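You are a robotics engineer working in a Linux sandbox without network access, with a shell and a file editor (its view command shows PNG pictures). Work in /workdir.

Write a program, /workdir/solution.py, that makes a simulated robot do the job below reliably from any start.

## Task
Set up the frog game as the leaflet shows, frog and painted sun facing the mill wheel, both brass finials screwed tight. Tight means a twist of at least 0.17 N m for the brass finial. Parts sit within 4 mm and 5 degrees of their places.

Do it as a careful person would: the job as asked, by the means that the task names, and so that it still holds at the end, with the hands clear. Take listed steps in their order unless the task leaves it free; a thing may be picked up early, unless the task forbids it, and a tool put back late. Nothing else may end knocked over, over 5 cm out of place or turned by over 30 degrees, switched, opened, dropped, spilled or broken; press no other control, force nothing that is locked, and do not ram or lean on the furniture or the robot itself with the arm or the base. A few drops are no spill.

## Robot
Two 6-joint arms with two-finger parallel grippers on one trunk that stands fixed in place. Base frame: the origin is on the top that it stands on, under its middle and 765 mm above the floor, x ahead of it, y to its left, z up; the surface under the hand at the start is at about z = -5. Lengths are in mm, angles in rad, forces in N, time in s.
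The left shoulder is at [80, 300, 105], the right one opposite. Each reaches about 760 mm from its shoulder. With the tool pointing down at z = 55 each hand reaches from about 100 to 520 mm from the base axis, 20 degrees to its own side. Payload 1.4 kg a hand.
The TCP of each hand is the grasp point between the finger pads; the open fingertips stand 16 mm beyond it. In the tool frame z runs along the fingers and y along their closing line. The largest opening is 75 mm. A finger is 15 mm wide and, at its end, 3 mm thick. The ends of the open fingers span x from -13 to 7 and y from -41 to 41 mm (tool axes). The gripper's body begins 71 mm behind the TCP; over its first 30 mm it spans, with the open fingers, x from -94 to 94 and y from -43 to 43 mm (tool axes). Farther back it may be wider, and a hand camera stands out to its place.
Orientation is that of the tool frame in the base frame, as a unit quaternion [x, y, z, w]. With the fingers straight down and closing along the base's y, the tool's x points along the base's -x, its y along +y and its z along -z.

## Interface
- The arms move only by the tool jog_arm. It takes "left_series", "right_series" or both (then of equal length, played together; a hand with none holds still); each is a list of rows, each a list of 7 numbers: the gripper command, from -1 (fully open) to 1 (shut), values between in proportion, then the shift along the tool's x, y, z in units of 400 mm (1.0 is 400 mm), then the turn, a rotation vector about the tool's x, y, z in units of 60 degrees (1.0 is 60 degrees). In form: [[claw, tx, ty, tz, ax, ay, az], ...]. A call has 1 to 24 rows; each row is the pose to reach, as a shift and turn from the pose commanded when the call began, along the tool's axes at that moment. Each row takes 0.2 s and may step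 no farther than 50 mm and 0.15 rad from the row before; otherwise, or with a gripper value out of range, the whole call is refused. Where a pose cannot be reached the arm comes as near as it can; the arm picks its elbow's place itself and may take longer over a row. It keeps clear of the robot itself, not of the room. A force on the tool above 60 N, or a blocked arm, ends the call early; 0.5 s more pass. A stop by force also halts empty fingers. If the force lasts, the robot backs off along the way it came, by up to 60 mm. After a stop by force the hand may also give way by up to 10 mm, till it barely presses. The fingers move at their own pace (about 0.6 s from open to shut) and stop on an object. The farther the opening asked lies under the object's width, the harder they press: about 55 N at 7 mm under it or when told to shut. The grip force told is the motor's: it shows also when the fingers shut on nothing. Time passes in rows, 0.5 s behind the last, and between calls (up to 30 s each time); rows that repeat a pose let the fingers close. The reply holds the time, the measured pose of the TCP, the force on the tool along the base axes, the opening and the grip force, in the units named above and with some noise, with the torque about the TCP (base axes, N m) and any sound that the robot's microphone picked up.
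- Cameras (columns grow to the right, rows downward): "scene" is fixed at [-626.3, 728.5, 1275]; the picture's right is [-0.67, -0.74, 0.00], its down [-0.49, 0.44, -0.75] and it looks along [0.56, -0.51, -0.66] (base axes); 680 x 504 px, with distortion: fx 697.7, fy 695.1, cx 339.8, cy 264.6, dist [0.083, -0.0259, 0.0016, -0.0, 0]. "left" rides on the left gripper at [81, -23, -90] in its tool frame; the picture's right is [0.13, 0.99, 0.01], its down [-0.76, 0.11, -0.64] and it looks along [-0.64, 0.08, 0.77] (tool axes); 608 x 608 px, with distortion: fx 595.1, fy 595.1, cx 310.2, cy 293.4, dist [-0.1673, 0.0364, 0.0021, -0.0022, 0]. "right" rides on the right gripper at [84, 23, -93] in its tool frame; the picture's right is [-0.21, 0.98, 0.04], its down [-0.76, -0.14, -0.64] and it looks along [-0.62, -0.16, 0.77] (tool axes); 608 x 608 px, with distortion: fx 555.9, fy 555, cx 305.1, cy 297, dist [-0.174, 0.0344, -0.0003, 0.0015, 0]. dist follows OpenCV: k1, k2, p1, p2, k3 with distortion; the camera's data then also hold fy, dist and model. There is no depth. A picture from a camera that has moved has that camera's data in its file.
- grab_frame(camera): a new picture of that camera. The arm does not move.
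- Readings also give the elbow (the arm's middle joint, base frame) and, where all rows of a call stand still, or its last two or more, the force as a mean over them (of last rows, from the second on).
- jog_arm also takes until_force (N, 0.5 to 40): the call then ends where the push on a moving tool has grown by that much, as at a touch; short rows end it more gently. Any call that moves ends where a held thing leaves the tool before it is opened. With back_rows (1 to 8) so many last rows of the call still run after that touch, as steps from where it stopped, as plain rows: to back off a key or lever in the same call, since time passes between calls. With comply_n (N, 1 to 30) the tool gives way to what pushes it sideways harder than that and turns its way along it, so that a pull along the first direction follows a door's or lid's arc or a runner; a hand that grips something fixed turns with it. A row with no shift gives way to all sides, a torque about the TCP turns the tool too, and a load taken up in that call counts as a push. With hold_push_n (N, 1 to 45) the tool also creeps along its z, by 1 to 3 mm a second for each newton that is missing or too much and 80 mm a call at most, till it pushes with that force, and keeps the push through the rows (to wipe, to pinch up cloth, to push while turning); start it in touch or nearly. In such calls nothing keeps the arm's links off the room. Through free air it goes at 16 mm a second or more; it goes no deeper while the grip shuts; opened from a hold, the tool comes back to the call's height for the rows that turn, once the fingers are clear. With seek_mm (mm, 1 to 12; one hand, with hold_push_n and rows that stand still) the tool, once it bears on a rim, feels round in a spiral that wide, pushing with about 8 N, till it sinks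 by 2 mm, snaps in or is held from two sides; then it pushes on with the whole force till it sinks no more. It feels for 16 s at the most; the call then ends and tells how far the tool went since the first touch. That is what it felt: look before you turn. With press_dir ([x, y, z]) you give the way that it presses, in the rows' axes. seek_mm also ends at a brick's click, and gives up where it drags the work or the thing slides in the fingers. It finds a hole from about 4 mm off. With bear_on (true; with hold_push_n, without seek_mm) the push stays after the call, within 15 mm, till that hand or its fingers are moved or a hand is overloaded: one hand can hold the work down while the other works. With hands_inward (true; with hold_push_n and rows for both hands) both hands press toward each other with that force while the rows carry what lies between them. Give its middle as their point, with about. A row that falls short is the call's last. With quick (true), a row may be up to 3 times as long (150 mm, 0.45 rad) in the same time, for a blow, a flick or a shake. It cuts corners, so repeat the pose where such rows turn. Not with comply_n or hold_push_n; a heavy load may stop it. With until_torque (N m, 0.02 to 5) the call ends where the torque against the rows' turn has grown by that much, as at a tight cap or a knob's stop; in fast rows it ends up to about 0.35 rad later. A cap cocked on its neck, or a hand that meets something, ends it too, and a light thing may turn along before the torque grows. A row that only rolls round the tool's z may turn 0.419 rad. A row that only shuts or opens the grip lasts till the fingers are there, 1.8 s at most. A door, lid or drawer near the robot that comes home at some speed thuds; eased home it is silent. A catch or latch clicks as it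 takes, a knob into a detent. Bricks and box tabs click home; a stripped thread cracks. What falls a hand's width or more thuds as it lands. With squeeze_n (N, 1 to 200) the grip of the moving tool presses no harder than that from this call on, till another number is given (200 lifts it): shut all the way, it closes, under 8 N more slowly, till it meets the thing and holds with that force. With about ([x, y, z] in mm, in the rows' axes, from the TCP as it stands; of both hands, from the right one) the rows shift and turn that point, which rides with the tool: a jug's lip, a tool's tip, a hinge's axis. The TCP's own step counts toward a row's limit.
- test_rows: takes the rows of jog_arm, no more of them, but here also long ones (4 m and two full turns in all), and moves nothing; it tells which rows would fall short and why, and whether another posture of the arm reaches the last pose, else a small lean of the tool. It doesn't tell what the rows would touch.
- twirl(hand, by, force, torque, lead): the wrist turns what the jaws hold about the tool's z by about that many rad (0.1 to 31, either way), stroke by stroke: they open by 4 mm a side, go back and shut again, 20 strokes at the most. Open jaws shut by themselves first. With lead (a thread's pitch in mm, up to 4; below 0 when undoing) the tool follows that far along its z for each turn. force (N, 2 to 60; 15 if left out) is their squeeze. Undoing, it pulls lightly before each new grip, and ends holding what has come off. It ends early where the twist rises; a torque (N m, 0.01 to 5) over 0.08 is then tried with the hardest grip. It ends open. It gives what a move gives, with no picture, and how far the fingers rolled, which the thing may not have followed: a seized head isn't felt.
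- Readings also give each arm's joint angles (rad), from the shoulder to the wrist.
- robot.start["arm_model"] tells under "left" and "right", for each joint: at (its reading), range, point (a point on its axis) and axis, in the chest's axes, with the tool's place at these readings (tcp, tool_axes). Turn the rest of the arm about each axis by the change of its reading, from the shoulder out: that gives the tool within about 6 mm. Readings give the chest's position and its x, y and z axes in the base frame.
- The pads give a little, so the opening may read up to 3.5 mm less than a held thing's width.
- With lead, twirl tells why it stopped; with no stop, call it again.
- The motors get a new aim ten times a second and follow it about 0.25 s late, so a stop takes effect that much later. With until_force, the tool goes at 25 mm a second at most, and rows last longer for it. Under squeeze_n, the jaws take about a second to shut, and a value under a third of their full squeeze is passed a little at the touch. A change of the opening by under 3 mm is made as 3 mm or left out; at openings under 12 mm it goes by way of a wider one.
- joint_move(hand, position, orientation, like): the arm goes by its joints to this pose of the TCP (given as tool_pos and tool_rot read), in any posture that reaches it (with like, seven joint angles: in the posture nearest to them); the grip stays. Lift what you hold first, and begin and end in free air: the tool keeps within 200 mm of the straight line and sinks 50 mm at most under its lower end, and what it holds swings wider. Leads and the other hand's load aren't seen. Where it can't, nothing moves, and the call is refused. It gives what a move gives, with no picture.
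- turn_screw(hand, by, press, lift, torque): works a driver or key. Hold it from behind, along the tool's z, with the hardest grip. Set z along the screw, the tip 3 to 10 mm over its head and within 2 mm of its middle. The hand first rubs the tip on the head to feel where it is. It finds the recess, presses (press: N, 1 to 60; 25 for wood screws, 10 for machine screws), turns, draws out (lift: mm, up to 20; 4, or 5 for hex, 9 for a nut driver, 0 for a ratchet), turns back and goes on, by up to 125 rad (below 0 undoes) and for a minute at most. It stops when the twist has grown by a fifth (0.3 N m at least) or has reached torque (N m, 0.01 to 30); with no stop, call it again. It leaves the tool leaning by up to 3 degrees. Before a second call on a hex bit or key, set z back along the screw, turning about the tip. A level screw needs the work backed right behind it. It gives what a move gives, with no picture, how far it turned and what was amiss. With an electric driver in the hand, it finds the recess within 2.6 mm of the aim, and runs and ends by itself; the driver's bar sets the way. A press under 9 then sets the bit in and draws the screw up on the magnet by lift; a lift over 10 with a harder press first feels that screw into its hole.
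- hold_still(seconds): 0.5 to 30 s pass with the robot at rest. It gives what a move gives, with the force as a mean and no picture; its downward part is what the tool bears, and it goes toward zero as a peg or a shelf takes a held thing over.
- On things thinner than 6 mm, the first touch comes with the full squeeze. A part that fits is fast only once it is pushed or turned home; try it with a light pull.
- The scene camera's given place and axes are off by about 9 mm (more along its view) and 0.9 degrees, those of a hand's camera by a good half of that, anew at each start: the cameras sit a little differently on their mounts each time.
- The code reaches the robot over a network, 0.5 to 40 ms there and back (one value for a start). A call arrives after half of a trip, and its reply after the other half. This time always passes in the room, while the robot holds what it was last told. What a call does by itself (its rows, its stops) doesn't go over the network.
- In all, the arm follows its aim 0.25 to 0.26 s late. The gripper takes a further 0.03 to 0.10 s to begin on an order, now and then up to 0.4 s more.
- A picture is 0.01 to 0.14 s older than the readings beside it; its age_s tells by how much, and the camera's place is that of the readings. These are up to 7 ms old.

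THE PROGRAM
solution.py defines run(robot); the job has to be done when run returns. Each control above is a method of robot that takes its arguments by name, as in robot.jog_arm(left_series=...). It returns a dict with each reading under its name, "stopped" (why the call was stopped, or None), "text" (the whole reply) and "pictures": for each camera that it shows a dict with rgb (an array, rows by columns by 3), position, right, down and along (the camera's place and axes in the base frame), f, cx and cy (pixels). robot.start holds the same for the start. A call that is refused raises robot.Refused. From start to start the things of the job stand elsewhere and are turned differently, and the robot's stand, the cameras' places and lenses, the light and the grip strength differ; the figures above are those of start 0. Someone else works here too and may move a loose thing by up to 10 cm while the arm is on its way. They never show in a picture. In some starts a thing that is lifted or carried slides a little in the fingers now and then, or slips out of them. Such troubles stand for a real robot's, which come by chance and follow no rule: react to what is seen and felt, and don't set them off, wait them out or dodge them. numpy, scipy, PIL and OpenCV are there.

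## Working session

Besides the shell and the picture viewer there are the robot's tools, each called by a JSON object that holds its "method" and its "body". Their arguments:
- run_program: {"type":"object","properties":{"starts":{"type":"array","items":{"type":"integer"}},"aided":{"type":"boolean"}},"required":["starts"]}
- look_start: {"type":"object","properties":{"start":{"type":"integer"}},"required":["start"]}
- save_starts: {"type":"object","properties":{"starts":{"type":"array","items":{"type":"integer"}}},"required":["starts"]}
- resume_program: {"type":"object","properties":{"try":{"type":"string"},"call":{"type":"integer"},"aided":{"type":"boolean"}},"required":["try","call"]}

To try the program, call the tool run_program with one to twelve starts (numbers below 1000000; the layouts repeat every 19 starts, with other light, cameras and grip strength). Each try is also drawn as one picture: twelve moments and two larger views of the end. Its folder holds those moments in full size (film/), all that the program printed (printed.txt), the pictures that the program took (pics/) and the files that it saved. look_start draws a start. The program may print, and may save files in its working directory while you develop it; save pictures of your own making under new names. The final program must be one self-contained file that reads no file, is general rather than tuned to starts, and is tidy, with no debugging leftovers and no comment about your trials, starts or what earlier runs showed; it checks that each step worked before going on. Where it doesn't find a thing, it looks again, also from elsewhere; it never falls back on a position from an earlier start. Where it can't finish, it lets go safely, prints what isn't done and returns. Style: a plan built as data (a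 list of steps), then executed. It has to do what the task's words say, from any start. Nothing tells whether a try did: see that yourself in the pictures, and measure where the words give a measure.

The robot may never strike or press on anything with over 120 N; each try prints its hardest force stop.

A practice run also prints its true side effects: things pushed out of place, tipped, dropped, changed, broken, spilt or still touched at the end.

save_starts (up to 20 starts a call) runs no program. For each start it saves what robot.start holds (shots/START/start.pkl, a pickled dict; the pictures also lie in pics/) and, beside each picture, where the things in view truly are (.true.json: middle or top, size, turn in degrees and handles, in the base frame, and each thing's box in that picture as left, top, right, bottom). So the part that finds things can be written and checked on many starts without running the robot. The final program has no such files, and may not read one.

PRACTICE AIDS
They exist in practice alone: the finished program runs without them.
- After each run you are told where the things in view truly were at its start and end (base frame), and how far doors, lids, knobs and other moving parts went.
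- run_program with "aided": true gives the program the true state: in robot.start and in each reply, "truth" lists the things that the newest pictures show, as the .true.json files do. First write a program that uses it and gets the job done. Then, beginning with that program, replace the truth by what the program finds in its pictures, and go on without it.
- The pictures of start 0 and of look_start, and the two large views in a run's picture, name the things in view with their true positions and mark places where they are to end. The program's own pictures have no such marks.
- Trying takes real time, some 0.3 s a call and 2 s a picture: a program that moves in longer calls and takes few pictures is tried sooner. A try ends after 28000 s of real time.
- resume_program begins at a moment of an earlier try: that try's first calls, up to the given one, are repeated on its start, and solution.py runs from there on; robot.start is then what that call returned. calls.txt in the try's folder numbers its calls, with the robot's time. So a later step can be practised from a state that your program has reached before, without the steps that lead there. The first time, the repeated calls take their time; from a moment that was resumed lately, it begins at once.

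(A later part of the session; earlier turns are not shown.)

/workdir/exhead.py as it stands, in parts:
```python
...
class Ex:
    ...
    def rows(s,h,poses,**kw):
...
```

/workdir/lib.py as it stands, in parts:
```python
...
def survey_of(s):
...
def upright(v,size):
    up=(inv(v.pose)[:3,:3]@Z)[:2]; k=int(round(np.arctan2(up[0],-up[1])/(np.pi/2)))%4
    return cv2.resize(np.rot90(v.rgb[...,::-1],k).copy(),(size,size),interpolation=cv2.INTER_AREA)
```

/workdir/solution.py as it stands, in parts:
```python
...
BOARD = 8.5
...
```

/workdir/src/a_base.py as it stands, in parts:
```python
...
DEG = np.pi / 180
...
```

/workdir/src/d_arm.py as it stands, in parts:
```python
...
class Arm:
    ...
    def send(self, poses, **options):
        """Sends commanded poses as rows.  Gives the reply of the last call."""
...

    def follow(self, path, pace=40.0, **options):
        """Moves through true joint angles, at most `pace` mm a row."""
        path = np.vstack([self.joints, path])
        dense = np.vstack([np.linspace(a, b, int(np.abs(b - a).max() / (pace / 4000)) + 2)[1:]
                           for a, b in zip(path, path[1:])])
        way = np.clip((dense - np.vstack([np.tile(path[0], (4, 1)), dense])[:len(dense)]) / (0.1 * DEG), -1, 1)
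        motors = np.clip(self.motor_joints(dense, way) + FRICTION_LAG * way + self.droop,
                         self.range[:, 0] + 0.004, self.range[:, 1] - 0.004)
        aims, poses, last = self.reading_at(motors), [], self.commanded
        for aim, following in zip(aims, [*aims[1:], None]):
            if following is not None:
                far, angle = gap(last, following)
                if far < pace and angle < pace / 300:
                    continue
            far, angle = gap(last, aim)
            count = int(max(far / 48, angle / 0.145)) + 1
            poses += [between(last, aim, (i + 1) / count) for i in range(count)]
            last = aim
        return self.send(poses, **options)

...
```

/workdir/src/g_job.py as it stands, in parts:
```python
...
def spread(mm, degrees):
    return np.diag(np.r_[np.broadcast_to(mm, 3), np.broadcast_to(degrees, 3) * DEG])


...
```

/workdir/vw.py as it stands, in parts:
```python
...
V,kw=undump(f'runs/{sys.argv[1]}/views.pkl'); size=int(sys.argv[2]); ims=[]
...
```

```bash
cd /workdir && cat src/f_find.py src/g_job.py
```

```text
# ---------------------------------------------------------------- finding things

TILE = 40.0


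def spread(mm, degrees):
    return np.diag(np.r_[np.broadcast_to(mm, 3), np.broadcast_to(degrees, 3) * DEG])


def spread_about(axes, doubt):
    """A doubt that holds along and about `axes`, which is a pose in the thing's own frame."""
    rot = axes[:3, :3]
    return np.block([[rot, np.cross(axes[:3, 3], rot.T).T], [np.zeros((3, 3)), rot]]) @ doubt


def lying_doubt(kind, pose, mm, degrees):
    """A doubt along the room's axes, about the middle of a thing."""
    return spread_about(inv(pose) @ shift(apply(pose, kind.solid.middle)), spread(mm, degrees))


def ways_to_lie(kind, yaws=None):
    """Poses on the ground at the origin, turned in steps that move the outline by a few mm."""
    poses = []
    for rest in kind.rests:
        reach = np.linalg.norm(apply(rest, kind.solid.corners)[:, :2], axis=1).max()
        alike = sum((rest @ twin @ inv(rest))[2, 2] > 0.999 for twin in kind.twins)
        low, high = yaws or (0, 2 * np.pi / alike)
        poses += [turn(Z, yaw) @ rest for yaw in np.linspace(low, high, int((high - low) * reach / 8) + 2)[:-1]]
    return np.array(poses)


def search(room, views, kind, spots, count, scale=3, yaws=None):
    """The likeliest poses of things of a kind, on the tiles round some spots."""
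    poses = ways_to_lie(kind, yaws)
    screens = [(t.kind.solid, t.pose, 1.0) for t in room.things if t.kind.name not in ("cabinet", "board", "rack")]
    clear = [view.open_map(screens) for view in views]
    maps = [view.edge_maps(scale, c) for view, c in zip(views, clear)]
    ticks = np.arange(-TILE / 2, TILE / 2, 2.5)
    around = kind.solid.radius * 0.5 * block((-1, 0, 1), (-1, 0, 1), (0,)) + apply(poses[0], kind.solid.middle)
    shown = np.array([sample(c, view.project(spots[:, None] + around), cv2.BORDER_CONSTANT).mean(1)
                      * room.bare(view.pose[:3, 3], spots + 25 * Z)
                      * np.minimum(1, 380 / np.linalg.norm(view.pose[:3, 3] - spots, axis=1))
                      for view, c in zip(views, clear)])
    found = []
    for spot, share in zip(spots, shown.T):
        best = [k for k in np.argsort(-share)[:5] if share[k] > 0.2]
        if len(best) > 1:
            shifts = block(ticks, ticks, (0,))
            shifts[:, 2] = room.level(spot + shifts) - spot[2]
            total = sum(sweep(views[k], maps[k], scale, kind.solid, shift(spot) @ poses, shifts) for k in best)
            for k in np.argsort(-total.max(1))[:3]:
                found.append((total[k].max() / (len(best) + 1), shift(spot + shifts[total[k].argmax()]) @ poses[k]))
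    return sorted(found, key=lambda f: -f[0])[:count]


# ---------------------------------------------------------------- the work

class Lost(Trouble):
    """A part is not where it was thought to be."""


def spread(mm, degrees):
    return np.diag(np.r_[np.broadcast_to(mm, 3), np.broadcast_to(degrees, 3) * DEG])


class Worker:
    """Looks at things, takes them and seats them."""

    def __init__(self, robot):
        self.robot = robot
        self.right, self.left = self.arms = Arm(robot, "right"), Arm(robot, "left")
        self.room = Room(self.arms)
        self.cabinet = None

    # ------------------------------------------------------------ moving

    def travel(self, arm, joints):
        arm.droop = np.zeros(6)
        for _ in range(3):
            path = self.room.route(arm, joints) or self.room.route(arm, joints, 7.0)
            if path is None:
                break
            arm.follow(path, 30.0 if arm.load else 45.0)
            if not arm.cut_short or (arm.load and arm.width < 2):
                return
            trace('travel cut short', arm.name, [l[:200] for l in arm.text.split('\n') if 'reach' in l or 'topped' in l])
        raise Trouble(f"the {arm.name} arm finds no way")

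    def travel_to(self, arm, tool):
        joints, room = arm.solve(tool)
        if room < 0:
            raise Trouble(f"a place is out of the {arm.name} arm's reach")
        self.travel(arm, joints)

    def line(self, arm, tool, pace=12.0, **options):
        joints, room = arm.straight(tool)
        if room < -0.01:
            raise Trouble(f"a place is out of the {arm.name} arm's reach")
        return arm.follow(joints, pace, **options)

    def visit(self, arm, options, costs):
        """Goes to the cheapest of several rows of joints that the arm finds a way to."""
        for k in np.argsort(costs)[:6]:
            try:
                self.travel(arm, options[k])
                return k
            except Trouble:
                continue
        raise Trouble(f"the {arm.name} arm finds no place to look from")

    # ------------------------------------------------------------ seeing

    def screens(self, skip=()):
        return [(t.kind.solid, t.pose, 0.7) for t in self.room.things if t not in skip]

    def picture(self, arm):
        view = arm.picture()
        for other in self.arms:
            if other.load:
                other.load[0].pose = other.tool @ other.load[1]
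            if other is not arm:
                view.screens.append((gripper_solid(round(other.width)), other.tool, 3.0))
        keep_view(view)
        return view

    def register(self, view, rough=False):
        """Finds the cabinet in a view.  Gives whether it was found."""
        cabinet, eye = self.cabinet.pose, view.pose[:3, 3]
        points, bare = apply(cabinet, CABINET_EDGES[0]), np.ones(len(CABINET_EDGES[0]), bool)
        for solid, pose, margin in view.screens + self.screens([self.cabinet]):
            bare[bare] = ~solid.hides(apply(inv(pose), points[bare]), apply(inv(pose), eye), 1.5)
        seen = inv(view.pose) @ cabinet
        if rough:
            fits = [fit_cabinet(view, s, (10, 6, 4, 3, 2, 2)) for s in guess_cabinet(view, seen) + [seen]]
        else:
            fits = [fit_cabinet(view, seen, reaches, (2.5, 0.5 * DEG), bare) for reaches in ((14, 9, 5, 3, 2, 2), (5, 3, 2))]
        seen, agree, shown = max(fits, key=lambda f: f[1])
        trace('   register', view.arm.name, int(agree), shown, (inv(cabinet) @ view.pose @ seen)[:3, 3])
        if agree > (150 if rough else 35) and agree > (0.35 if rough else 0.45) * shown:
            view.on_cabinet = inv(seen)
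        return view.on_cabinet is not None

    def look(self, arm, point, distance, before=(), skip=(), steep=0.5):
        """Takes a picture of a point, from a side unlike those of the views `before`."""
        options, costs = [], []
        for farther in (1, 1.35, 1.8):
            joints, sides, hidden = self.room.vantages(arm, point, distance * farther, skip, steep)
            cost = 0.3 * effort(joints, arm.joints) + 5 * hidden + 1.2 * farther
            for view in before:
                cost += 3 * np.exp(-(np.linalg.norm(sides - unit(view.pose[:3, 3] - point), axis=1) / 0.7) ** 2)
            options.append(joints)
            costs.append(cost)
        self.visit(arm, np.vstack(options), np.concatenate(costs))
        return self.picture(arm)

    def find_cabinet(self):
        """Looks over the table, first where the scene camera shows green, till the cabinet's top shows."""
        arm, level = self.right, CABINET_HEIGHT - 5
        hint = green_patch(View(self.robot.start["pictures"]["scene"]), level)
        ahead = [np.array([arm.base[0] + 360, arm.base[1] + aside, level]) for aside in (0, 150, -150, 300)]
        views = []
        for point in ahead if hint is None else [hint, hint] + ahead:
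            views.append(self.look(arm, point, 380, views[-1:]))
            middle = green_patch(views[-1], level)
            self.cabinet = Thing(KINDS["cabinet"], shift(point if middle is None else middle))
            if self.register(views[-1], rough=True):
                seen = views[-1].pose @ inv(views[-1].on_cabinet)
                self.cabinet.pose = shift(*seen[:2, 3], level) @ turn(Z, heading(seen))
                self.room.things = [self.cabinet]
                return views[-1]
        raise Trouble("the cabinet is not to be seen")

    def views_of_cabinet(self, arm, count):
        """Pictures of the cabinet from postures as unlike each other as can be."""
        middle, views = self.cabinet.pose[:3, 3], []
        options = np.vstack([self.room.vantages(arm, middle + [dx, dy, 0], far, [self.cabinet], 0.42)[0]
                             for dx, dy, far in ((0, 0, 230), (-30, 0, 330), (0, 40 * arm.side, 420))])
        for _ in range(count):
            apart = cdist(options, [v.joints for v in views]).min(1) if views else 0
            self.visit(arm, options, 0.35 * effort(options, arm.joints) - apart)
            views.append(self.picture(arm))
            self.register(views[-1], rough=True)
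        sight_fingers(arm, views)
        self.stand_by(arm)
        return [v for v in views if v.on_cabinet is not None]

    def calibrate(self):
        """Finds the cabinet, and learns the arms' errors from many views of it."""
        room = self.room
        anywhere = room.unseen = [(np.eye(4), np.array(b)) for b in UNSEEN_TABLE]
        for arm in self.arms:
            self.draw_in(arm)
        for _ in range(3):
            room.unseen = anywhere
            views = [self.find_cabinet()]
            room.unseen = [(shift(*self.cabinet.pose[:2, 3], 0), np.array(b)) for b in UNSEEN]
            views += self.views_of_cabinet(self.left, 9) + self.views_of_cabinet(self.right, 14)
            self.cabinet.pose, misses = calibrate(self.arms, views, self.cabinet.pose)
            room.table = self.cabinet.pose[2, 3] - CABINET_HEIGHT
            trace('calibrated', len(views), misses)
            trace(*[(a.offset / DEG, a.sag / DEG, a.backlash / DEG, a.mount[:3, 3] - a.finger_mount[:3, 3], a.base - a.told_base) for a in self.arms])
            if max(misses[0], misses[-1], 2 * np.median(misses)) < 3 and len(views) > 14:
                return
        raise Trouble("the views of the cabinet don't agree")

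    def survey(self, centre, radius):
        """Takes pictures till each spot in reach round a centre has shown from three sides."""
        arm, room = self.right, self.room
        spots = room.spots(arm, 40.0)
        spots = spots[np.linalg.norm(spots[:, :2] - centre[:2], axis=1) < radius] + 15 * Z
        arm.grip(OPEN_WIDTH)
        options = np.vstack([room.vantages(arm, spot, 340, steep=0.6)[0][::3] for spot in spots[::len(spots) // 40 + 1]])
        eyes, lens = arm.forward(options) @ arm.mount, self.picture(arm)
        sides = eyes[:, None, :3, 3] - spots
        uv = lens.pixels(-sides @ eyes[:, :3, :3])
        shown = lens.inside(uv, 40) & (sample(lens.open_map(), uv) > 0.95)
        shown &= (np.linalg.norm(sides, axis=2) < 480) & (unit(sides)[..., 2] > 0.5)
        sides, fresh, wanted, views = unit(sides), np.ones(shown.shape), np.full(len(spots), 3.0), []
        while len(views) < 30:
            gains = (shown * fresh) @ wanted.clip(0) ** 1.5
            if gains.max() < 6:
                break
            k = self.visit(arm, options, 0.12 * effort(options, arm.joints) - np.log(gains + 1e-3))
            views.append(self.picture(arm))
            wanted -= shown[k] * fresh[k]
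            fresh = np.where(shown[k], np.minimum(fresh, np.linalg.norm(sides - sides[k], axis=2) / 0.5), fresh)
        trace('survey', len(views), len(options), np.histogram(wanted, [-99, 0.5, 1.5, 2.5, 4])[0])
        return views

    def draw_in(self, arm):
        """Brings the hand in toward its own shoulder, level, since something may hang over it; then raises it."""
        out = (arm.tool[:3, 3] - arm.base) * [1, 1, 0]
        self.line(arm, shift(190 * unit(out) - out + 8 * Z) @ arm.tool, 25.0)
        self.stand_by(arm)

    def stand_by(self, arm):
        self.travel_to(arm, STAND_BY[arm.name])

    def examine(self, arm, thing):
        """Finds a thing's exact pose in close views from several sides."""
        views = []
        for _ in range(3):
            views.append(self.look(arm, thing.middle, 150 + 1.2 * thing.kind.solid.radius, views, [thing]))
        fit = refit(views, thing, self.screens([thing]))
        trace('examine', thing.kind.name, fit.score, fit.shown, gap(fit.pose, thing.pose), fit.slips.ravel())
        if fit.score < 0.3:
            raise Lost(f"the {thing.kind.name} is not where it was")
        thing.pose = fit.pose

    # ------------------------------------------------------------ taking and seating

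    def take(self, arm, thing, grip):
        kind = thing.kind
        tool, width = kind.grips[grip], kind.widths[grip]
        arm.set_width(width + GRIP_SPARE)
        self.travel_to(arm, thing.pose @ tool @ shift(0, 0, -APPROACH))
        arm.shake(thing.pose @ tool @ shift(0, 0, -APPROACH))
        fit = fit_solid([self.picture(arm)], kind.solid, thing.pose, spread(0.8, 0.7), self.screens([thing]), wobble=0.1)
        trace('take', kind.name, width, fit.score, fit.shown, (inv(thing.pose @ tool) @ fit.pose @ tool)[:3, 3])
        if fit.score < 0.25:
            raise Lost(f"the {kind.name} is not where it was")
        thing.pose = fit.pose
        self.line(arm, thing.pose @ tool)
        before = inv(arm.tool) @ thing.pose
        arm.grip(0, squeeze_n=200)
        trace('  shut', arm.width, (inv(thing.pose @ tool) @ arm.tool)[:3, 3], rotvec(inv(thing.pose @ tool) @ arm.tool) / DEG)
        held = inv(tool)
        held[[0, 2], 3] = before[[0, 2], 3]
        arm.load = (thing, held)
        self.line(arm, shift(0, 0, min(kind.depth, 30) + 8) @ arm.tool, 8.0)
        trace('  lifted', arm.width, arm.droop / DEG, arm.force, arm.torque)
        if arm.width < width - 5:
            arm.load = None
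            raise Lost(f"the {kind.name} is not in the fingers")

    def sight_load(self, arm):
        """Measures how the held thing sits in the fingers.  Gives the view."""
        (thing, held), view = arm.load, self.picture(arm)
        rot = held[:3, :3].T
        doubt = np.block([[rot, np.cross(inv(held)[:3, 3], rot.T).T], [np.zeros((3, 3)), rot]]) @ spread((2, 0.5, 2), (1, 4, 1))
        fit = max((fit_solid([view], thing.kind.solid, arm.tool @ held, doubt, self.screens([thing]), reaches, 0.05)
                   for reaches in ((16, 11, 8, 5, 3, 2, 2), (6, 4, 3, 2, 2))), key=lambda f: f.score)
        trace('  load', thing.kind.name, fit.score, fit.shown, (inv(arm.tool) @ fit.pose @ inv(held))[:3, 3], rotvec(inv(arm.tool) @ fit.pose @ inv(held)) / DEG)
        arm.load = (thing, inv(arm.tool) @ fit.pose)
        return view

    def anchored(self, views):
        """The views that show the cabinet, with their cameras placed by it."""
        views = [v for v in views if self.register(v)]
        for view in views:
            moved = self.cabinet.pose @ view.on_cabinet @ inv(view.pose)
            view.pose = moved @ view.pose
            view.screens[0] = (view.screens[0][0], moved @ view.screens[0][1], 1.0)
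        return views

    def locate_load(self, arm, views, held, span):
        """The pose on the tool that puts the held thing where the views show it against the cabinet."""
        thing, views = arm.load[0], self.anchored(views)
        fit = find_solid(views, thing.kind.solid, arm.tool @ held, span, spread(span / 2, span / 5), self.screens([thing]), 0.1)
        trace('  locate', len(views), fit.score, fit.shown, fit.pose[:3, 3] - (arm.tool @ held)[:3, 3], rotvec(fit.pose @ inv(arm.tool @ held)) / DEG, fit.slips.ravel(), *[unit(v.pose[:3, 3] - fit.pose[:3, 3]) for v in views] * (span > 2))
        keep_fit(views, thing.kind.name, fit)
        return inv(arm.tool) @ fit.pose

    def let_go(self, arm, width):
        thing, held = arm.load
        arm.relax()
        thing.pose, arm.load = arm.tool @ held, None
        arm.grip(width + GRIP_SPARE)
        self.line(arm, arm.tool @ shift(0, 0, -APPROACH))

    def set_down(self, arm, pose):
        thing, width = arm.load[0], arm.width
        self.travel_to(arm, shift(0, 0, 20) @ pose @ inv(arm.load[1]))
        self.sight_load(arm)
        self.line(arm, shift(0, 0, 4) @ pose @ inv(arm.load[1]), 6.0)
        arm.settle(shift(0, 0, 4) @ pose @ inv(arm.load[1]), 1.0, 2)
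        self.line(arm, shift(0, 0, -3) @ pose @ inv(arm.load[1]), 3.0)
        trace('  set down', (inv(pose) @ arm.tool @ arm.load[1])[:3, 3], arm.strain / DEG)
        self.let_go(arm, width)

    def enter(self, arm, goal):
        """Finds the seat's mouth with the held thing.  Gives how the thing sits on the tool."""
        depth = arm.load[0].kind.depth
        tip = np.array([0, 0, -depth])
        self.travel_to(arm, shift(0, 0, depth + 12) @ goal @ inv(arm.load[1]))
        views = [self.sight_load(arm)]
        views = views * self.register(views[0])
        while len(views) < 2:
            views.append(self.look(self.left, apply(goal, 15 * Z), 260, views, [self.cabinet], 0.25))
        held = self.locate_load(arm, views, arm.load[1], 6.0)
        for attempt in range(6):
            self.line(arm, shift(0, 0, depth + 6) @ goal @ inv(held), 5.0)
            for _ in range(4):
                arm.settle(shift(0, 0, depth + 6) @ goal @ inv(held), apply(held, tip), 0.7, 3)
                held = self.locate_load(arm, [self.picture(a) for a in {v.arm for v in views}], held, 1.0)
                off = apply(arm.tool @ held, tip) - apply(goal, tip)
                trace('  hover', off, rotvec(inv(goal) @ arm.tool @ held) / DEG)
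                if np.hypot(*off[:2]) < 0.6:
                    break
            for height in (3, 1, -2, -6):
                self.line(arm, shift(0, 0, depth + height) @ goal @ inv(held), 2.0)
                arm.trim(shift(0, 0, depth + height) @ goal @ inv(held), apply(held, tip), np.array([0.5, 0.5, 0.5]) * (height > 0))
                off = apply(arm.tool @ held, tip) - apply(goal, tip)
                trace('  down', height, off - depth * Z, rotvec(inv(goal) @ arm.tool @ held) / DEG, arm.force)
            if off[2] < depth - 3:
                return held
        raise Trouble("no way in")

    def seat(self, arm, goal):
        thing, width = arm.load[0], arm.width
        held = self.enter(arm, goal)
        self.lower(arm, goal, held)
        self.let_go(arm, width)

    def lower(self, arm, goal, held):
        height, stuck = (inv(goal) @ arm.tool @ held)[2, 3], 0
        while height > 0.7 and stuck < 4:
            aim = shift(0, 0, max(height - 7, -2)) @ goal @ inv(held)
            if stuck:
                arm.shake(aim, 1.0, ((arm.tool @ held)[:3, 3], -2.0 * stuck * Z))
            else:
                self.line(arm, aim, 4.0)
            off = inv(goal) @ arm.tool @ held
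            trace('  lower', stuck, off[:3, 3], rotvec(off) / DEG, arm.force, arm.torque)
            height, stuck = off[2, 3], stuck + 1 if off[2, 3] > height - 2.5 else 0
        return height


STAND_BY = {"left": shift(150, 470, 260) @ tool_rot(1.1, 0.7), "right": shift(200, -290, 260) @ tool_rot(0.1, 0.7)}
UNSEEN_TABLE = [[(-100, -900, -20), (900, -400, 90)], [(200, -400, -20), (900, 230, 90)],
                [(170, -200, -20), (900, 220, 155)], [(510, -900, -20), (900, 900, 290)]]
UNSEEN = [[(-600, -650, 0), (400, 650, 80)], [(-280, 110, 0), (120, 430, 155)], [(130, -480, 0), (400, 60, 290)]]


def refit(views, thing, screens):
    return max((fit_solid(views, thing.kind.solid, thing.pose @ twist(v), spread(4, 4), screens, reaches)
                for v, reaches in (([0] * 6, (20, 14, 10, 7, 5, 3, 2, 2)), ([0] * 6, (9, 6, 4, 3, 2, 2)))),
               key=lambda f: f.score)
```

```bash
cd /workdir && cat dev.py lib.py t16.py b.sh sim.py; ls sv runs
```

```text
import pickle, time
np.set_printoptions(precision=2, suppress=True, linewidth=200)
def truth_of(reply):
    T={}
    for t in reply.get('truth',[]): T.setdefault(t['name'].split()[-1],[]).append(t)
    return T
def dump(name,views,**kw):
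    out=[]
    for v in views:
        d={k:x for k,x in v.__dict__.items() if k not in('cache','arm','screens')}; d['hand']=v.arm.name if v.arm else None; out.append(d)
    pickle.dump((out,kw),open(name,'wb'))
def undump(name):
    out,kw=pickle.load(open(name,'rb')); V=[]
    for d in out:
        v=View.__new__(View); v.__dict__.update(d); v.cache={}; v.arm=None; v.screens=[]; V.append(v)
    return V,kw
def truth_things(T,W=np.eye(4)):
    "rough poses from the truth lists (tilted things are guessed)"
    out=[]
    for name,K in KINDS.items():
        for t in T.get(name,[]):
            if name=='board': continue
            yaw=t['yaw']+{'bridge':0,'panel':180}.get(name,90); rest=K.rests[0]
            if name=='bridge': rest=turn(X,np.pi/2) if t['tilt']>45 else np.eye(4)
            elif name in('wheel','panel','fence','cabinet') or t['tilt']<20: rest=np.eye(4)
            else: rest=min(K.rests,key=lambda r:abs(np.arccos(r[2,2])/DEG-t['tilt']))
            rot=frame((turn(Z,yaw*DEG)@rest)[:3,:3]); P=shift(t['centre'])@rot@shift(-K.solid.middle)
            if t['tilt']>20 and name!='wheel': P[2,3]+=t['foot_top_z'][0]-apply(P,K.solid.corners)[:,2].min()
            out.append(Thing(K,W@P))
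    return out
def saved_truth(s):
    import json; T={}
    for c in ('scene','left','right'):
        for t in json.load(open(f'/workdir/shots/{s}/pics/000_{c}.true.json'))['things']:
            L=T.setdefault(t['name'].split()[-1],[])
            if all(x['centre']!=t['centre'] for x in L): L.append(t)
    return T
SEATS=[('frog',shift(0,0,0)),('fork',shift(-85,27,0)),('fork',shift(-85,-27,0)),('wheel',shift(-85,0,25)),
  ('bridge',shift(-85,80,0)@turn(Z,np.pi/2)),('bridge',shift(-85,-80,0)@turn(Z,np.pi/2)),('post',shift(110,125,0)),('post',shift(110,-125,0)),
  ('panel',shift(110,0,0)@turn(Z,np.pi/2)),('fence',shift(-30,125,0)),('fence',shift(-30,-125,0)),('finial',shift(110,125,100)),('finial',shift(110,-125,100))]
def truth_room(arms,T,W=np.eye(4)):
    room=Room(arms); room.things=truth_things(T,W); cab=room.of('cabinet')[0].pose; room.table=cab[2,3]-62
    room.things.append(Thing(KINDS['board'],cab@shift(-85,-280,-62+BOARD)))
    room.zones.append((cab@shift(223,-201,-62+133)@turn(Y,20*DEG),np.array([(-8,-195,-145),(30,195,145)])))
    return room,cab
KEPT=[];FITS=[];STRAIN=[]
def trace(*a):
    def f(x):
        if isinstance(x,(float,np.floating)): return '%.2f'%x
        if isinstance(x,tuple): return '('+' '.join(map(f,x))+')'
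        if isinstance(x,np.ndarray) and x.ndim==1: return '['+' '.join('%.2f'%y if abs(y)<10 else '%.1f'%y for y in x)+']'
        return str(x)
    LOG.write(' '.join(map(f,a))+'\n'); LOG.flush()
import sys
LOG=sys.stdout
def keep_view(v): v.n=len(KEPT); v.mount=v.arm.mount; KEPT.append(v); [setattr(x,'cache',{}) for x in KEPT[-30:-29]]
def keep_fit(views,name,fit): FITS.append(([v.n for v in views],name,fit.pose,fit.slips,fit.score))
def keep_strain(arm): STRAIN.append((arm.name,arm.joints,arm.strain,arm.force,arm.torque))
ARMKEYS=('offset','sag','backlash','base','mount','told_mount','finger_mount','lash','claw','commanded')
def save_state(w,name):
    pickle.dump(dict(arms={a.name:{k:getattr(a,k) for k in ARMKEYS} for a in w.arms},things=[(t.kind.name,t.pose,t.seat) for t in w.room.things],zones=w.room.zones,table=w.room.table,
      loads={a.name:(w.room.things.index(a.load[0]),a.load[1]) for a in w.arms if a.load}),open(name,'wb'))
    trace('STATE',name,'call',w.robot.n)
def load_state(w,name):
    s=pickle.load(open(name,'rb'))
    for a in w.arms: a.__dict__.update(s['arms'][a.name]); a.motors=None; a.note(w.robot.start)
    w.room.things=[Thing(KINDS[n],p,q) for n,p,q in s['things']]; w.room.zones=s['zones']; w.room.table=s['table']; w.cabinet=w.room.of('cabinet')[0]
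    for a in w.arms:
        if a.name in s['loads']: i,h=s['loads'][a.name]; a.load=(w.room.things[i],h)
def truth_start(robot):
    w=Worker(robot); T=truth_of(robot.start)
    w.calibrate(); cab=w.cabinet.pose; c=T['cabinet'][0]
    W=cab@inv(shift(*c['centre'][:2],c['foot_top_z'][1])@turn(Z,(c['yaw']+90)*DEG))
    room,_=truth_room(w.arms,T,W); room.things=[t for t in room.things if t.kind.name!='cabinet']+[w.cabinet]; w.room=room
    room.zones.append((np.eye(4),np.array([(470,130,0),(800,600,240)]))); room.zones.append((np.eye(4),np.array([(280,330,0),(800,600,390)])))
    return w
class Spy:
    "logs odd reply lines and true moves of things"
    def __init__(s,robot): s.robot=robot; s.start=robot.start; s.Refused=robot.Refused; s.n=0; s.truths=[]; s.known=None
    def __getattr__(s,name):
        def call(**k):
            r=getattr(s.robot,name)(**k); s.n+=1
            odd=[l[:160] for l in r['text'].split('\n') if l.strip() and not l.startswith(('left','right','time_s','chest','truth','picture','Picture'))] if name!='grab_frame' else []
            if odd or r['stopped']: trace('   !',s.n,r['stopped'],odd)
            if name=='grab_frame' and 'truth' in r: s.truths.append((s.n,[{k:t.get(k) for k in('name','centre','yaw','tilt','foot_top_z')} for t in r['truth']])); s.last=truth_of(r)
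            return r
        return call
def run(robot):
    global LOG,SPY
    robot=SPY=Spy(robot)
    import traceback
    LOG=open('log.txt','w')
    try: main(robot)
    except Exception: trace(traceback.format_exc()); print(traceback.format_exc()[-100:])
    if KEPT: dump('views.pkl',KEPT[-30:],fits=FITS)
    pickle.dump(robot.truths,open('truths.pkl','wb'))
def resumed(robot,name):
    robot.start['pictures']=pickle.load(open('/workdir/shots/0/start.pkl','rb'))['pictures']
    w=Worker(robot); load_state(w,'/workdir/runs/'+name); return w
import glob
exec(''.join(open(f).read() for f in sorted(glob.glob('/workdir/src/[a-x]_*.py')))+open('/workdir/dev.py').read())
class Fake:
    def __init__(s,n): s.start=pickle.load(open(f'/workdir/shots/{n}/start.pkl','rb'))
def survey_of(s):
    w=Worker(Fake(s)); load_state(w,f'/workdir/sv/s{s}.pkl'); V,_=undump(f'/workdir/sv/{s}.pkl'); R=w.right
    for v in V: v.arm=R; v.screens=[(gripper_solid(round(v.width)),v.pose@inv(R.mount),1.0)]
    T={}
    for n,L in pickle.load(open(f'/workdir/sv/t{s}.pkl','rb')):
        for t in L:
            k='rack' if t['name']=='fence board' else t['name'].split()[-1]
            if all(np.linalg.norm(np.subtract(x['centre'],t['centre']))>6 for x in T.setdefault(k,[])): T[k].append(t)
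    c=T['cabinet'][0]; W=w.cabinet.pose@inv(shift(*c['centre'][:2],c['foot_top_z'][1])@turn(Z,(c['yaw']+90)*DEG))
    return w,V,T,W
def upright(v,size):
    up=(inv(v.pose)[:3,:3]@Z)[:2]; k=int(round(np.arctan2(up[0],-up[1])/(np.pi/2)))%4
    return cv2.resize(np.rot90(v.rgb[...,::-1],k).copy(),(size,size),interpolation=cv2.INTER_AREA)
from mfit import *
for s in map(int,sys.argv[1:]):
    w,V,T,W=survey_of(s); room=w.room; R=w.right; h=heading(w.cabinet.pose)
    for name in ('leaflet','board','rack'):
        K=KINDS[name]; t0=time.time(); sp=room.spots(R,TILE); sp[:,2]=room.table
        if name=='leaflet': sp=sp[sp[:,0]>350]+[120,0,0]
        F=search(room,V,K,sp,6,6,(h-.35,h+.35)); t1=time.time(); c=apply(W,T[name][0]['centre']); out=[]
        for sc,P in F:
            f=fit_solid(V,K.solid,P,lying_doubt(K,P,(8,8,1.5),(.2,.2,3)),w.screens(),(20,14,9,6,4,3,2),1.2); out.append((sc,np.linalg.norm((apply(P,K.solid.middle)-c)[:2]),f.score,np.linalg.norm((apply(f.pose,K.solid.middle)-c)[:2])))
        trace(s,name,t1-t0,time.time()-t1,*out)
cd /workdir; cat src/[a-x]_*.py dev.py $1 > solution.py; python3 -m py_compile solution.py
"kinematic stand-in for the robot: no physics, pictures are blank"
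from lib import *
class Kin(Fake):
    def __init__(s,n):
        super().__init__(n); s.state=dict(s.start); s.calls=0; s.rows=0
        s.pose={a:frame(Rotation.from_quat(s.start[a+'_tool_rot']).as_matrix(),s.start[a+'_tool_pos']) for a in('left','right')}
        s.mount={a:inv(s.pose[a])@View(s.start['pictures'][a]).told for a in s.pose}
    def jog_arm(s,**k):
        for a in s.pose:
            if a+'_series' in k:
                r=np.array(k[a+'_series'][-1]); s.rows+=len(k[a+'_series']); s.pose[a]=s.pose[a]@twist(np.r_[r[1:4]*400,r[4:]*60*DEG])
                s.state.update({a+'_tool_pos':s.pose[a][:3,3],a+'_tool_rot':Rotation.from_matrix(s.pose[a][:3,:3]).as_quat(),a+'_width':37.5*(1-r[0])})
        s.calls+=1; return dict(s.state,stopped=None,text='')
    def grab_frame(s,camera):
        P=s.pose[camera]@s.mount[camera]; s.calls+=1
        return dict(pictures={camera:dict(s.start['pictures'][camera],position=P[:3,3],right=P[:3,0],down=P[:3,1],along=P[:3,2])})
runs:
002_start1
003_start0
005_start0
006_start17
007_start17
008_start0
008_start15
008_start7
009_start2
010_start0
010_start8
011_start5
012_start5
013_start5
014_start0
015_start0
016_start0
017_start0
018_start0
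019_start0
020_start0
021_start0
022_start0
023_start0
024_start0
025_start0
026_start0
027_start0
028_start1
028_start2
028_start3
028_start4
029_start3
030_start3
030_start4
031_start0
031_start1
031_start12
031_start14
031_start2
031_start6
031_start8
031_start9

sv:
0.pkl
1.pkl
12.pkl
14.pkl
2.pkl
3.pkl
4.pkl
6.pkl
8.pkl
9.pkl
s0.pkl
s1.pkl
s12.pkl
s14.pkl
s2.pkl
s3.pkl
s4.pkl
s6.pkl
s8.pkl
s9.pkl
t0.pkl
t1.pkl
t12.pkl
t14.pkl
t2.pkl
t3.pkl
t4.pkl
t6.pkl
t8.pkl
t9.pkl
```

View /workdir/start0/pics/000_scene.png

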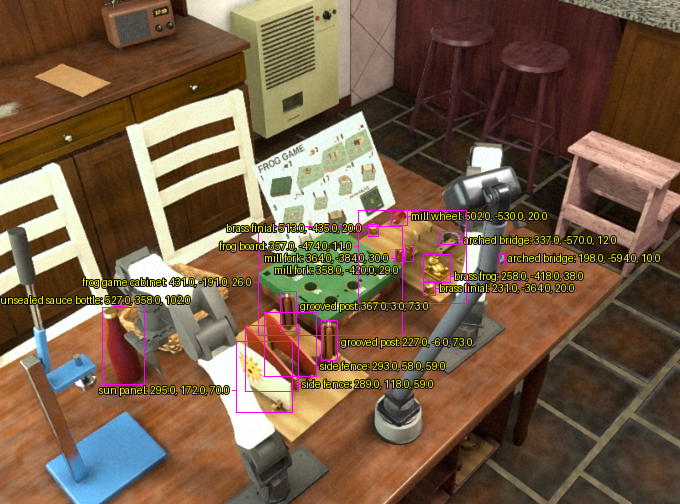

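```bash
cd /workdir && cat mfit.py crops.py vw.py ex12.py; cat > t17.py <<'E'
from lib import *
s=int(sys.argv[1]); w,V,T,W=survey_of(s)
ims=[upright(v,300) for v in V[:30]]
while len(ims)%6: ims.append(ims[0]*0)
cv2.imwrite('v/a.png',np.vstack([np.hstack(ims[i:i+6]) for i in range(0,len(ims),6)]))
E
python3 t17.py 1
```

```text
from crops import *
def draw(v,solid,pose,rad,size=300,slip=(0,0),screens=(),c=None,col=(0,255,0)):
    im,f=crop(v,apply(pose,solid.middle) if c is None else c,rad,size)
    idx,uv,n,w=shown_edges(v,solid,pose,[*screens,*v.screens])
    for p in f(uv+slip): cv2.circle(im,tuple((p*8).astype(int)),4,col,-1,cv2.LINE_AA,3)
    return im
def bundle(build,p0,sig,groups,reaches=(10,8,6,4,3,3,2,2,2),wobble=.6,step=1.5,verbose=True):
    """groups: list of dict(views,pose,doubt,screens). fits shape params + poses + slips"""
    names=list(p0); p=np.array([p0[k] for k in names],float); pz=p.copy(); sg=np.array([sig.get(k,sig['*']) for k in names]); P=len(p)
    B=lambda p:build(type('P',(),dict(zip(names,p))))
    for g in groups: g['free']=np.zeros(6); g['slips']=np.zeros((len(g['views']),2)); g['p0']=g['pose']
    N=P+sum(6+2*len(g['views']) for g in groups)
    for reach in reaches:
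        S=Solid(B(p),step); dC=np.stack([(np.vstack(B(p+e*sg*1e-3))-S.corners)/1e-3 for e in np.eye(P)],-1)
        rows=[]; o=P; now=[(p-pz)/sg]
        offsets=np.arange(-np.ceil(reach/.7)-1,np.ceil(reach/.7)+1.1)*.7
        for g in groups:
            placed=g['pose']=g['p0']@twist(g['doubt']@g['free']); now+=[g['free'],g['slips'].ravel()]; g['px']=[]
            for k,v in enumerate(g['views']):
                sc=wobble*v.focal[0]/np.linalg.norm(v.pose[:3,3]-placed[:3,3]); g['px'].append(sc*g['slips'][k])
                idx,uv,n,w=shown_edges(v,S,placed,[*g.get('screens',()),*v.screens])
                if len(idx)<4: continue
                st=edge_profiles(v,uv+sc*g['slips'][k],n,offsets)
                f,h,_=peak(st,offsets,np.exp(-.9*(offsets/reach)**2)/np.sqrt(st+.02))
                seen=inv(v.pose)@placed
                gr=pose_jacobian(v,apply(seen,S.points[idx]),n)[:,:3]@seen[:3,:3]
                J=np.zeros((len(idx),N)); e=S.edges[idx]; u=e[:,2,None,None]
                J[:,:P]=np.einsum('ni,nip->np',gr,(1-u)*dC[e[:,0].astype(int)]+u*dC[e[:,1].astype(int)])
                J[:,o:o+6]=np.c_[gr,np.cross(S.points[idx],gr)]@g['doubt']; J[:,o+6+2*k:o+8+2*k]=sc*n
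                rows.append((J,f,w,np.clip((h-v.grain)/(2*v.grain),0,1)))
            o+=6+2*len(g['views'])
        J,f,w,t=(np.concatenate(r) for r in zip(*rows)); now=np.concatenate(now); d=np.zeros(N)
        for _ in range(4):
            pull=w*t/(1+(3*(J@d-f)/reach)**2)/reach
            info=(J.T*pull)@J+np.eye(N); d=np.linalg.solve(info,(J.T*pull)@f-now)
        p=p+d[:P]*sg; o=P
        for g in groups:
            g['free']=g['free']+d[o:o+6]; n=2*len(g['views']); g['slips']=g['slips']+d[o+6:o+6+n].reshape(-1,2); o+=6+n
    sd=np.sqrt(np.diag(np.linalg.inv(info)))[:P]*sg
    if verbose: print('score %.2f'%((w*t*np.exp(-.5*((J@d-f)/.9)**2)).sum()/w.sum()),', '.join('%s=%.2f(%.2f)'%a for a in zip(names,p,sd)))
    return dict(zip(names,p.round(2).tolist())),Solid(B(p),step)
def show(S,groups,rad,size=300): return [draw(v,S,g['pose'],rad,size,px,g.get('screens',())) for g in groups for v,px in zip(g['views'],g['px'])]
def D(*a): return np.diag(np.array(a,float)*[1,1,1,DEG,DEG,DEG])
def fingers(w):
    f=np.array([(x,w/2+y*t,z) for x,z,t in((7,15,3),(-13,15,3),(-55,-35,16),(-94,-52,30),(7,-52,30),(7,-25,12)) for y in(0,1)],float)
    return mirrored(f,Y)+[block((-94,7),(-68,68),(-85,-56))]
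from lib import *
def crop(v,c,rad,size=300,gamma=.8):
    u=v.project(np.array(c,float)); d=np.linalg.norm(np.array(c)-v.pose[:3,3]); r=rad*v.focal[0]/d
    up=v.project(np.array(c,float)+Z*10)-u; a=np.arctan2(up[1],up[0])+np.pi/2
    s=2*r/size; M=np.array([[s*np.cos(a),-s*np.sin(a),0],[s*np.sin(a),s*np.cos(a),0]]); M[:,2]=u-M[:,:2]@[size/2,size/2]
    im=cv2.warpAffine(v.rgb[...,::-1].copy(),M,(size,size),flags=cv2.INTER_CUBIC|cv2.WARP_INVERSE_MAP)
    Mi=cv2.invertAffineTransform(M)
    return (255*(im/255.)**gamma).astype(np.uint8),lambda uv:uv@Mi[:,:2].T+Mi[:,2]
def sheet(ims,cols,name='v/a.png'):
    ims=list(ims)
    while len(ims)%cols: ims.append(ims[0]*0)
    cv2.imwrite(name,np.vstack([np.hstack(ims[i:i+cols]) for i in range(0,len(ims),cols)]))
from mfit import *
V,kw=undump(f'runs/{sys.argv[1]}/views.pkl'); size=int(sys.argv[2]); ims=[]
for i in map(int,sys.argv[3:]):
    v=V[i]; up=(inv(v.pose)[:3,:3]@Z)[:2]; k=int(round(np.arctan2(up[0],-up[1])/(np.pi/2)))%4
    ims.append(cv2.resize(np.rot90(v.rgb[...,::-1],k).copy(),(size,size),interpolation=cv2.INTER_AREA))
sheet(ims,min(len(ims),1500//size))
def main(robot):
    t=time.time(); w=Worker(robot); w.calibrate(); KEPT.clear(); trace('t',time.time()-t,robot.n)
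    V=w.survey(w.right.base,999); KEPT.clear(); trace('t',time.time()-t,robot.n); dump('survey.pkl',V); w.stand_by(w.right); save_state(w,'s0.pkl')
```

View /workdir/v/a.png

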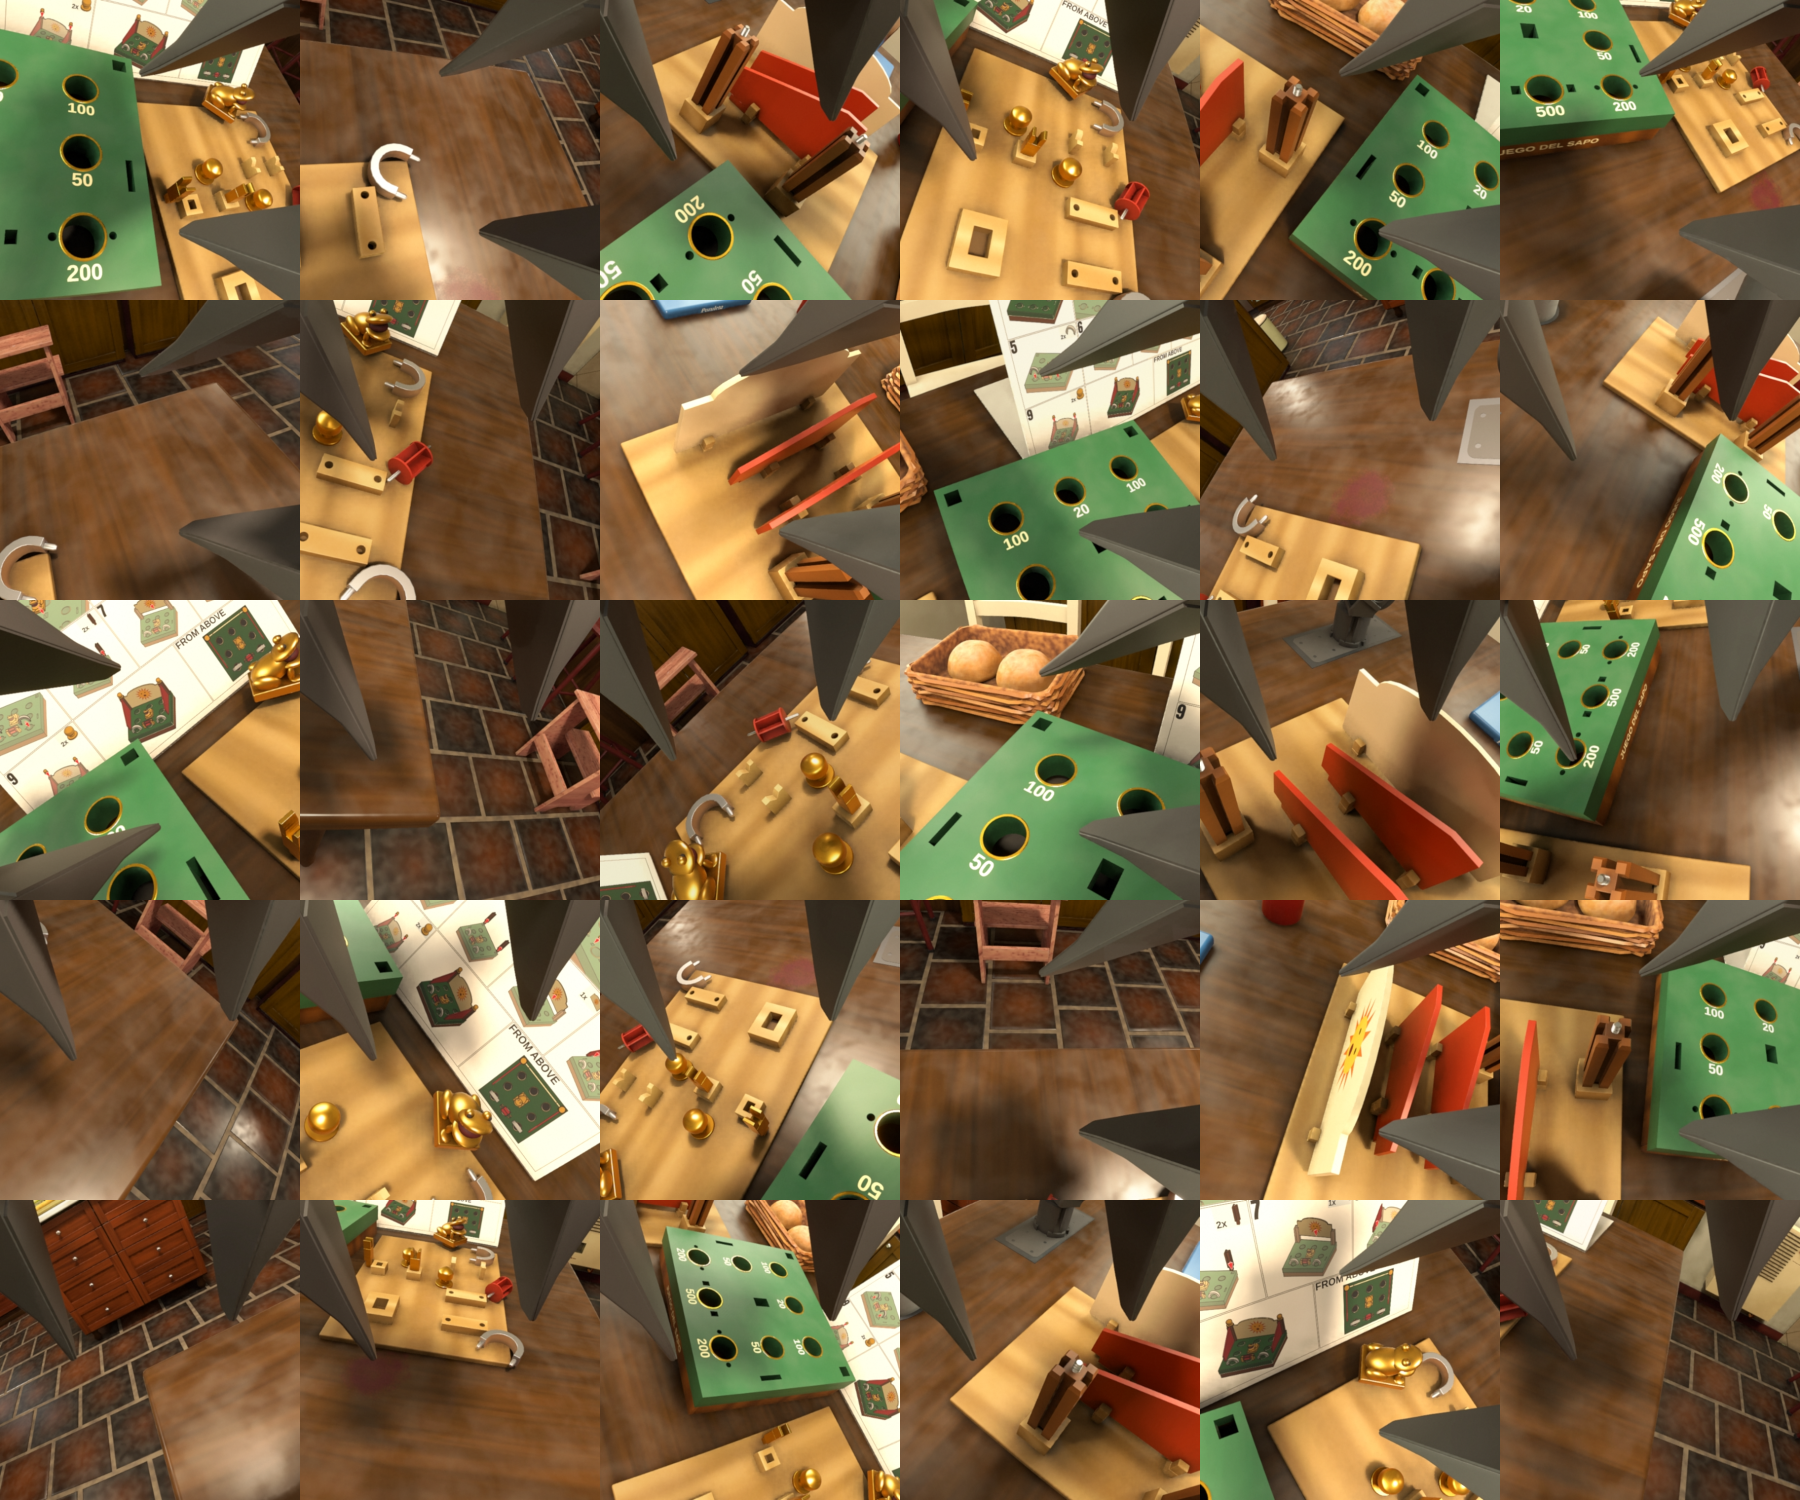

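```bash
cd /workdir && python3 - <<'E'
import re
p='src/d_arm.py'; s=open(p).read()
s=s.replace('''    def follow(self, path, pace=40.0, **options):
        """Moves through true joint angles, at most `pace` mm a row."""''','''    def follow(self, path, pace=40.0, rest=0, **options):
        """Moves through true joint angles, at most `pace` mm a row, and stands still for `rest` rows."""''')
s=s.replace('''            last = aim
        return self.send(poses, **options)''','''            last = aim
        return self.send(poses + [last] * rest, **options)''')
open(p,'w').write(s)
p='src/g_job.py'; s=open(p).read()
s=s.replace("arm.follow(path, 30.0 if arm.load else 45.0)","arm.follow(path, 30.0 if arm.load else 45.0, 3)")
s=s.replace('''def spread(mm, degrees):
    return np.diag(np.r_[np.broadcast_to(mm, 3), np.broadcast_to(degrees, 3) * DEG])


class Worker''','class Worker')
open(p,'w').write(s)
p='dev.py'; s=open(p).read()
s=s.replace("if name=='board': continue","if name in('board','leaflet','rack'): continue").replace("-62+BOARD","-54")
open(p,'w').write(s)
E
sh b.sh ex12.py; grep -h calibrated runs/031_start*/log.txt | cut -c1-170; du -sh runs sv; df -h /workdir | tail -1
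```

```text
calibrated 23 [0.61 0.78 0.41 0.57 0.75 1.02 1.21 0.84 0.71 0.60 1.14 1.06 0.71 0.58 1.05 0.73 1.19 2.87 2.57 2.25 1.06 0.74 2.11]
calibrated 24 [0.72 0.99 0.68 0.62 1.14 1.40 0.94 0.36 0.52 0.50 2.10 1.85 0.52 0.61 0.89 3.24 0.46 0.38 0.67 0.52 0.15 0.18 0.66 1.06]
calibrated 23 [0.67 0.40 0.31 1.51 0.27 0.57 0.37 0.73 0.56 0.47 1.12 0.55 0.32 0.59 0.90 1.14 0.79 0.82 0.34 0.12 2.19 0.68 1.08]
calibrated 24 [0.70 0.90 0.47 1.25 1.69 0.55 0.24 0.68 0.51 0.19 0.74 0.72 0.68 0.89 2.35 0.49 0.51 0.57 1.01 0.16 0.18 0.87 0.85 1.03]
calibrated 24 [0.56 1.13 0.53 0.64 0.86 0.43 0.08 0.68 0.41 0.56 0.44 1.66 2.48 6.12 0.62 1.50 1.23 0.27 0.61 1.67 0.61 0.75 0.85 1.56]
calibrated 23 [0.54 0.79 0.45 0.78 0.94 2.60 0.43 0.92 0.44 0.68 0.65 1.96 3.19 0.56 0.67 0.32 0.49 1.58 1.82 0.35 0.42 0.33 0.37]
calibrated 23 [0.25 0.67 1.37 0.18 0.46 1.22 1.44 0.82 1.04 0.30 0.98 5.51 0.69 20.0 6.45 0.37 1.68 1.21 1.38 0.23 0.41 1.39 2.80]
calibrated 24 [1.33 0.33 0.48 0.37 1.15 1.12 0.80 0.85 0.51 1.78 0.80 0.49 0.34 0.38 0.24 0.25 0.76 0.25 3.26 6.11 1.60 4.57 0.24 0.31]
1.3G	runs
318M	sv
/dev/vda        252G  3.1G   79G   4% /
```

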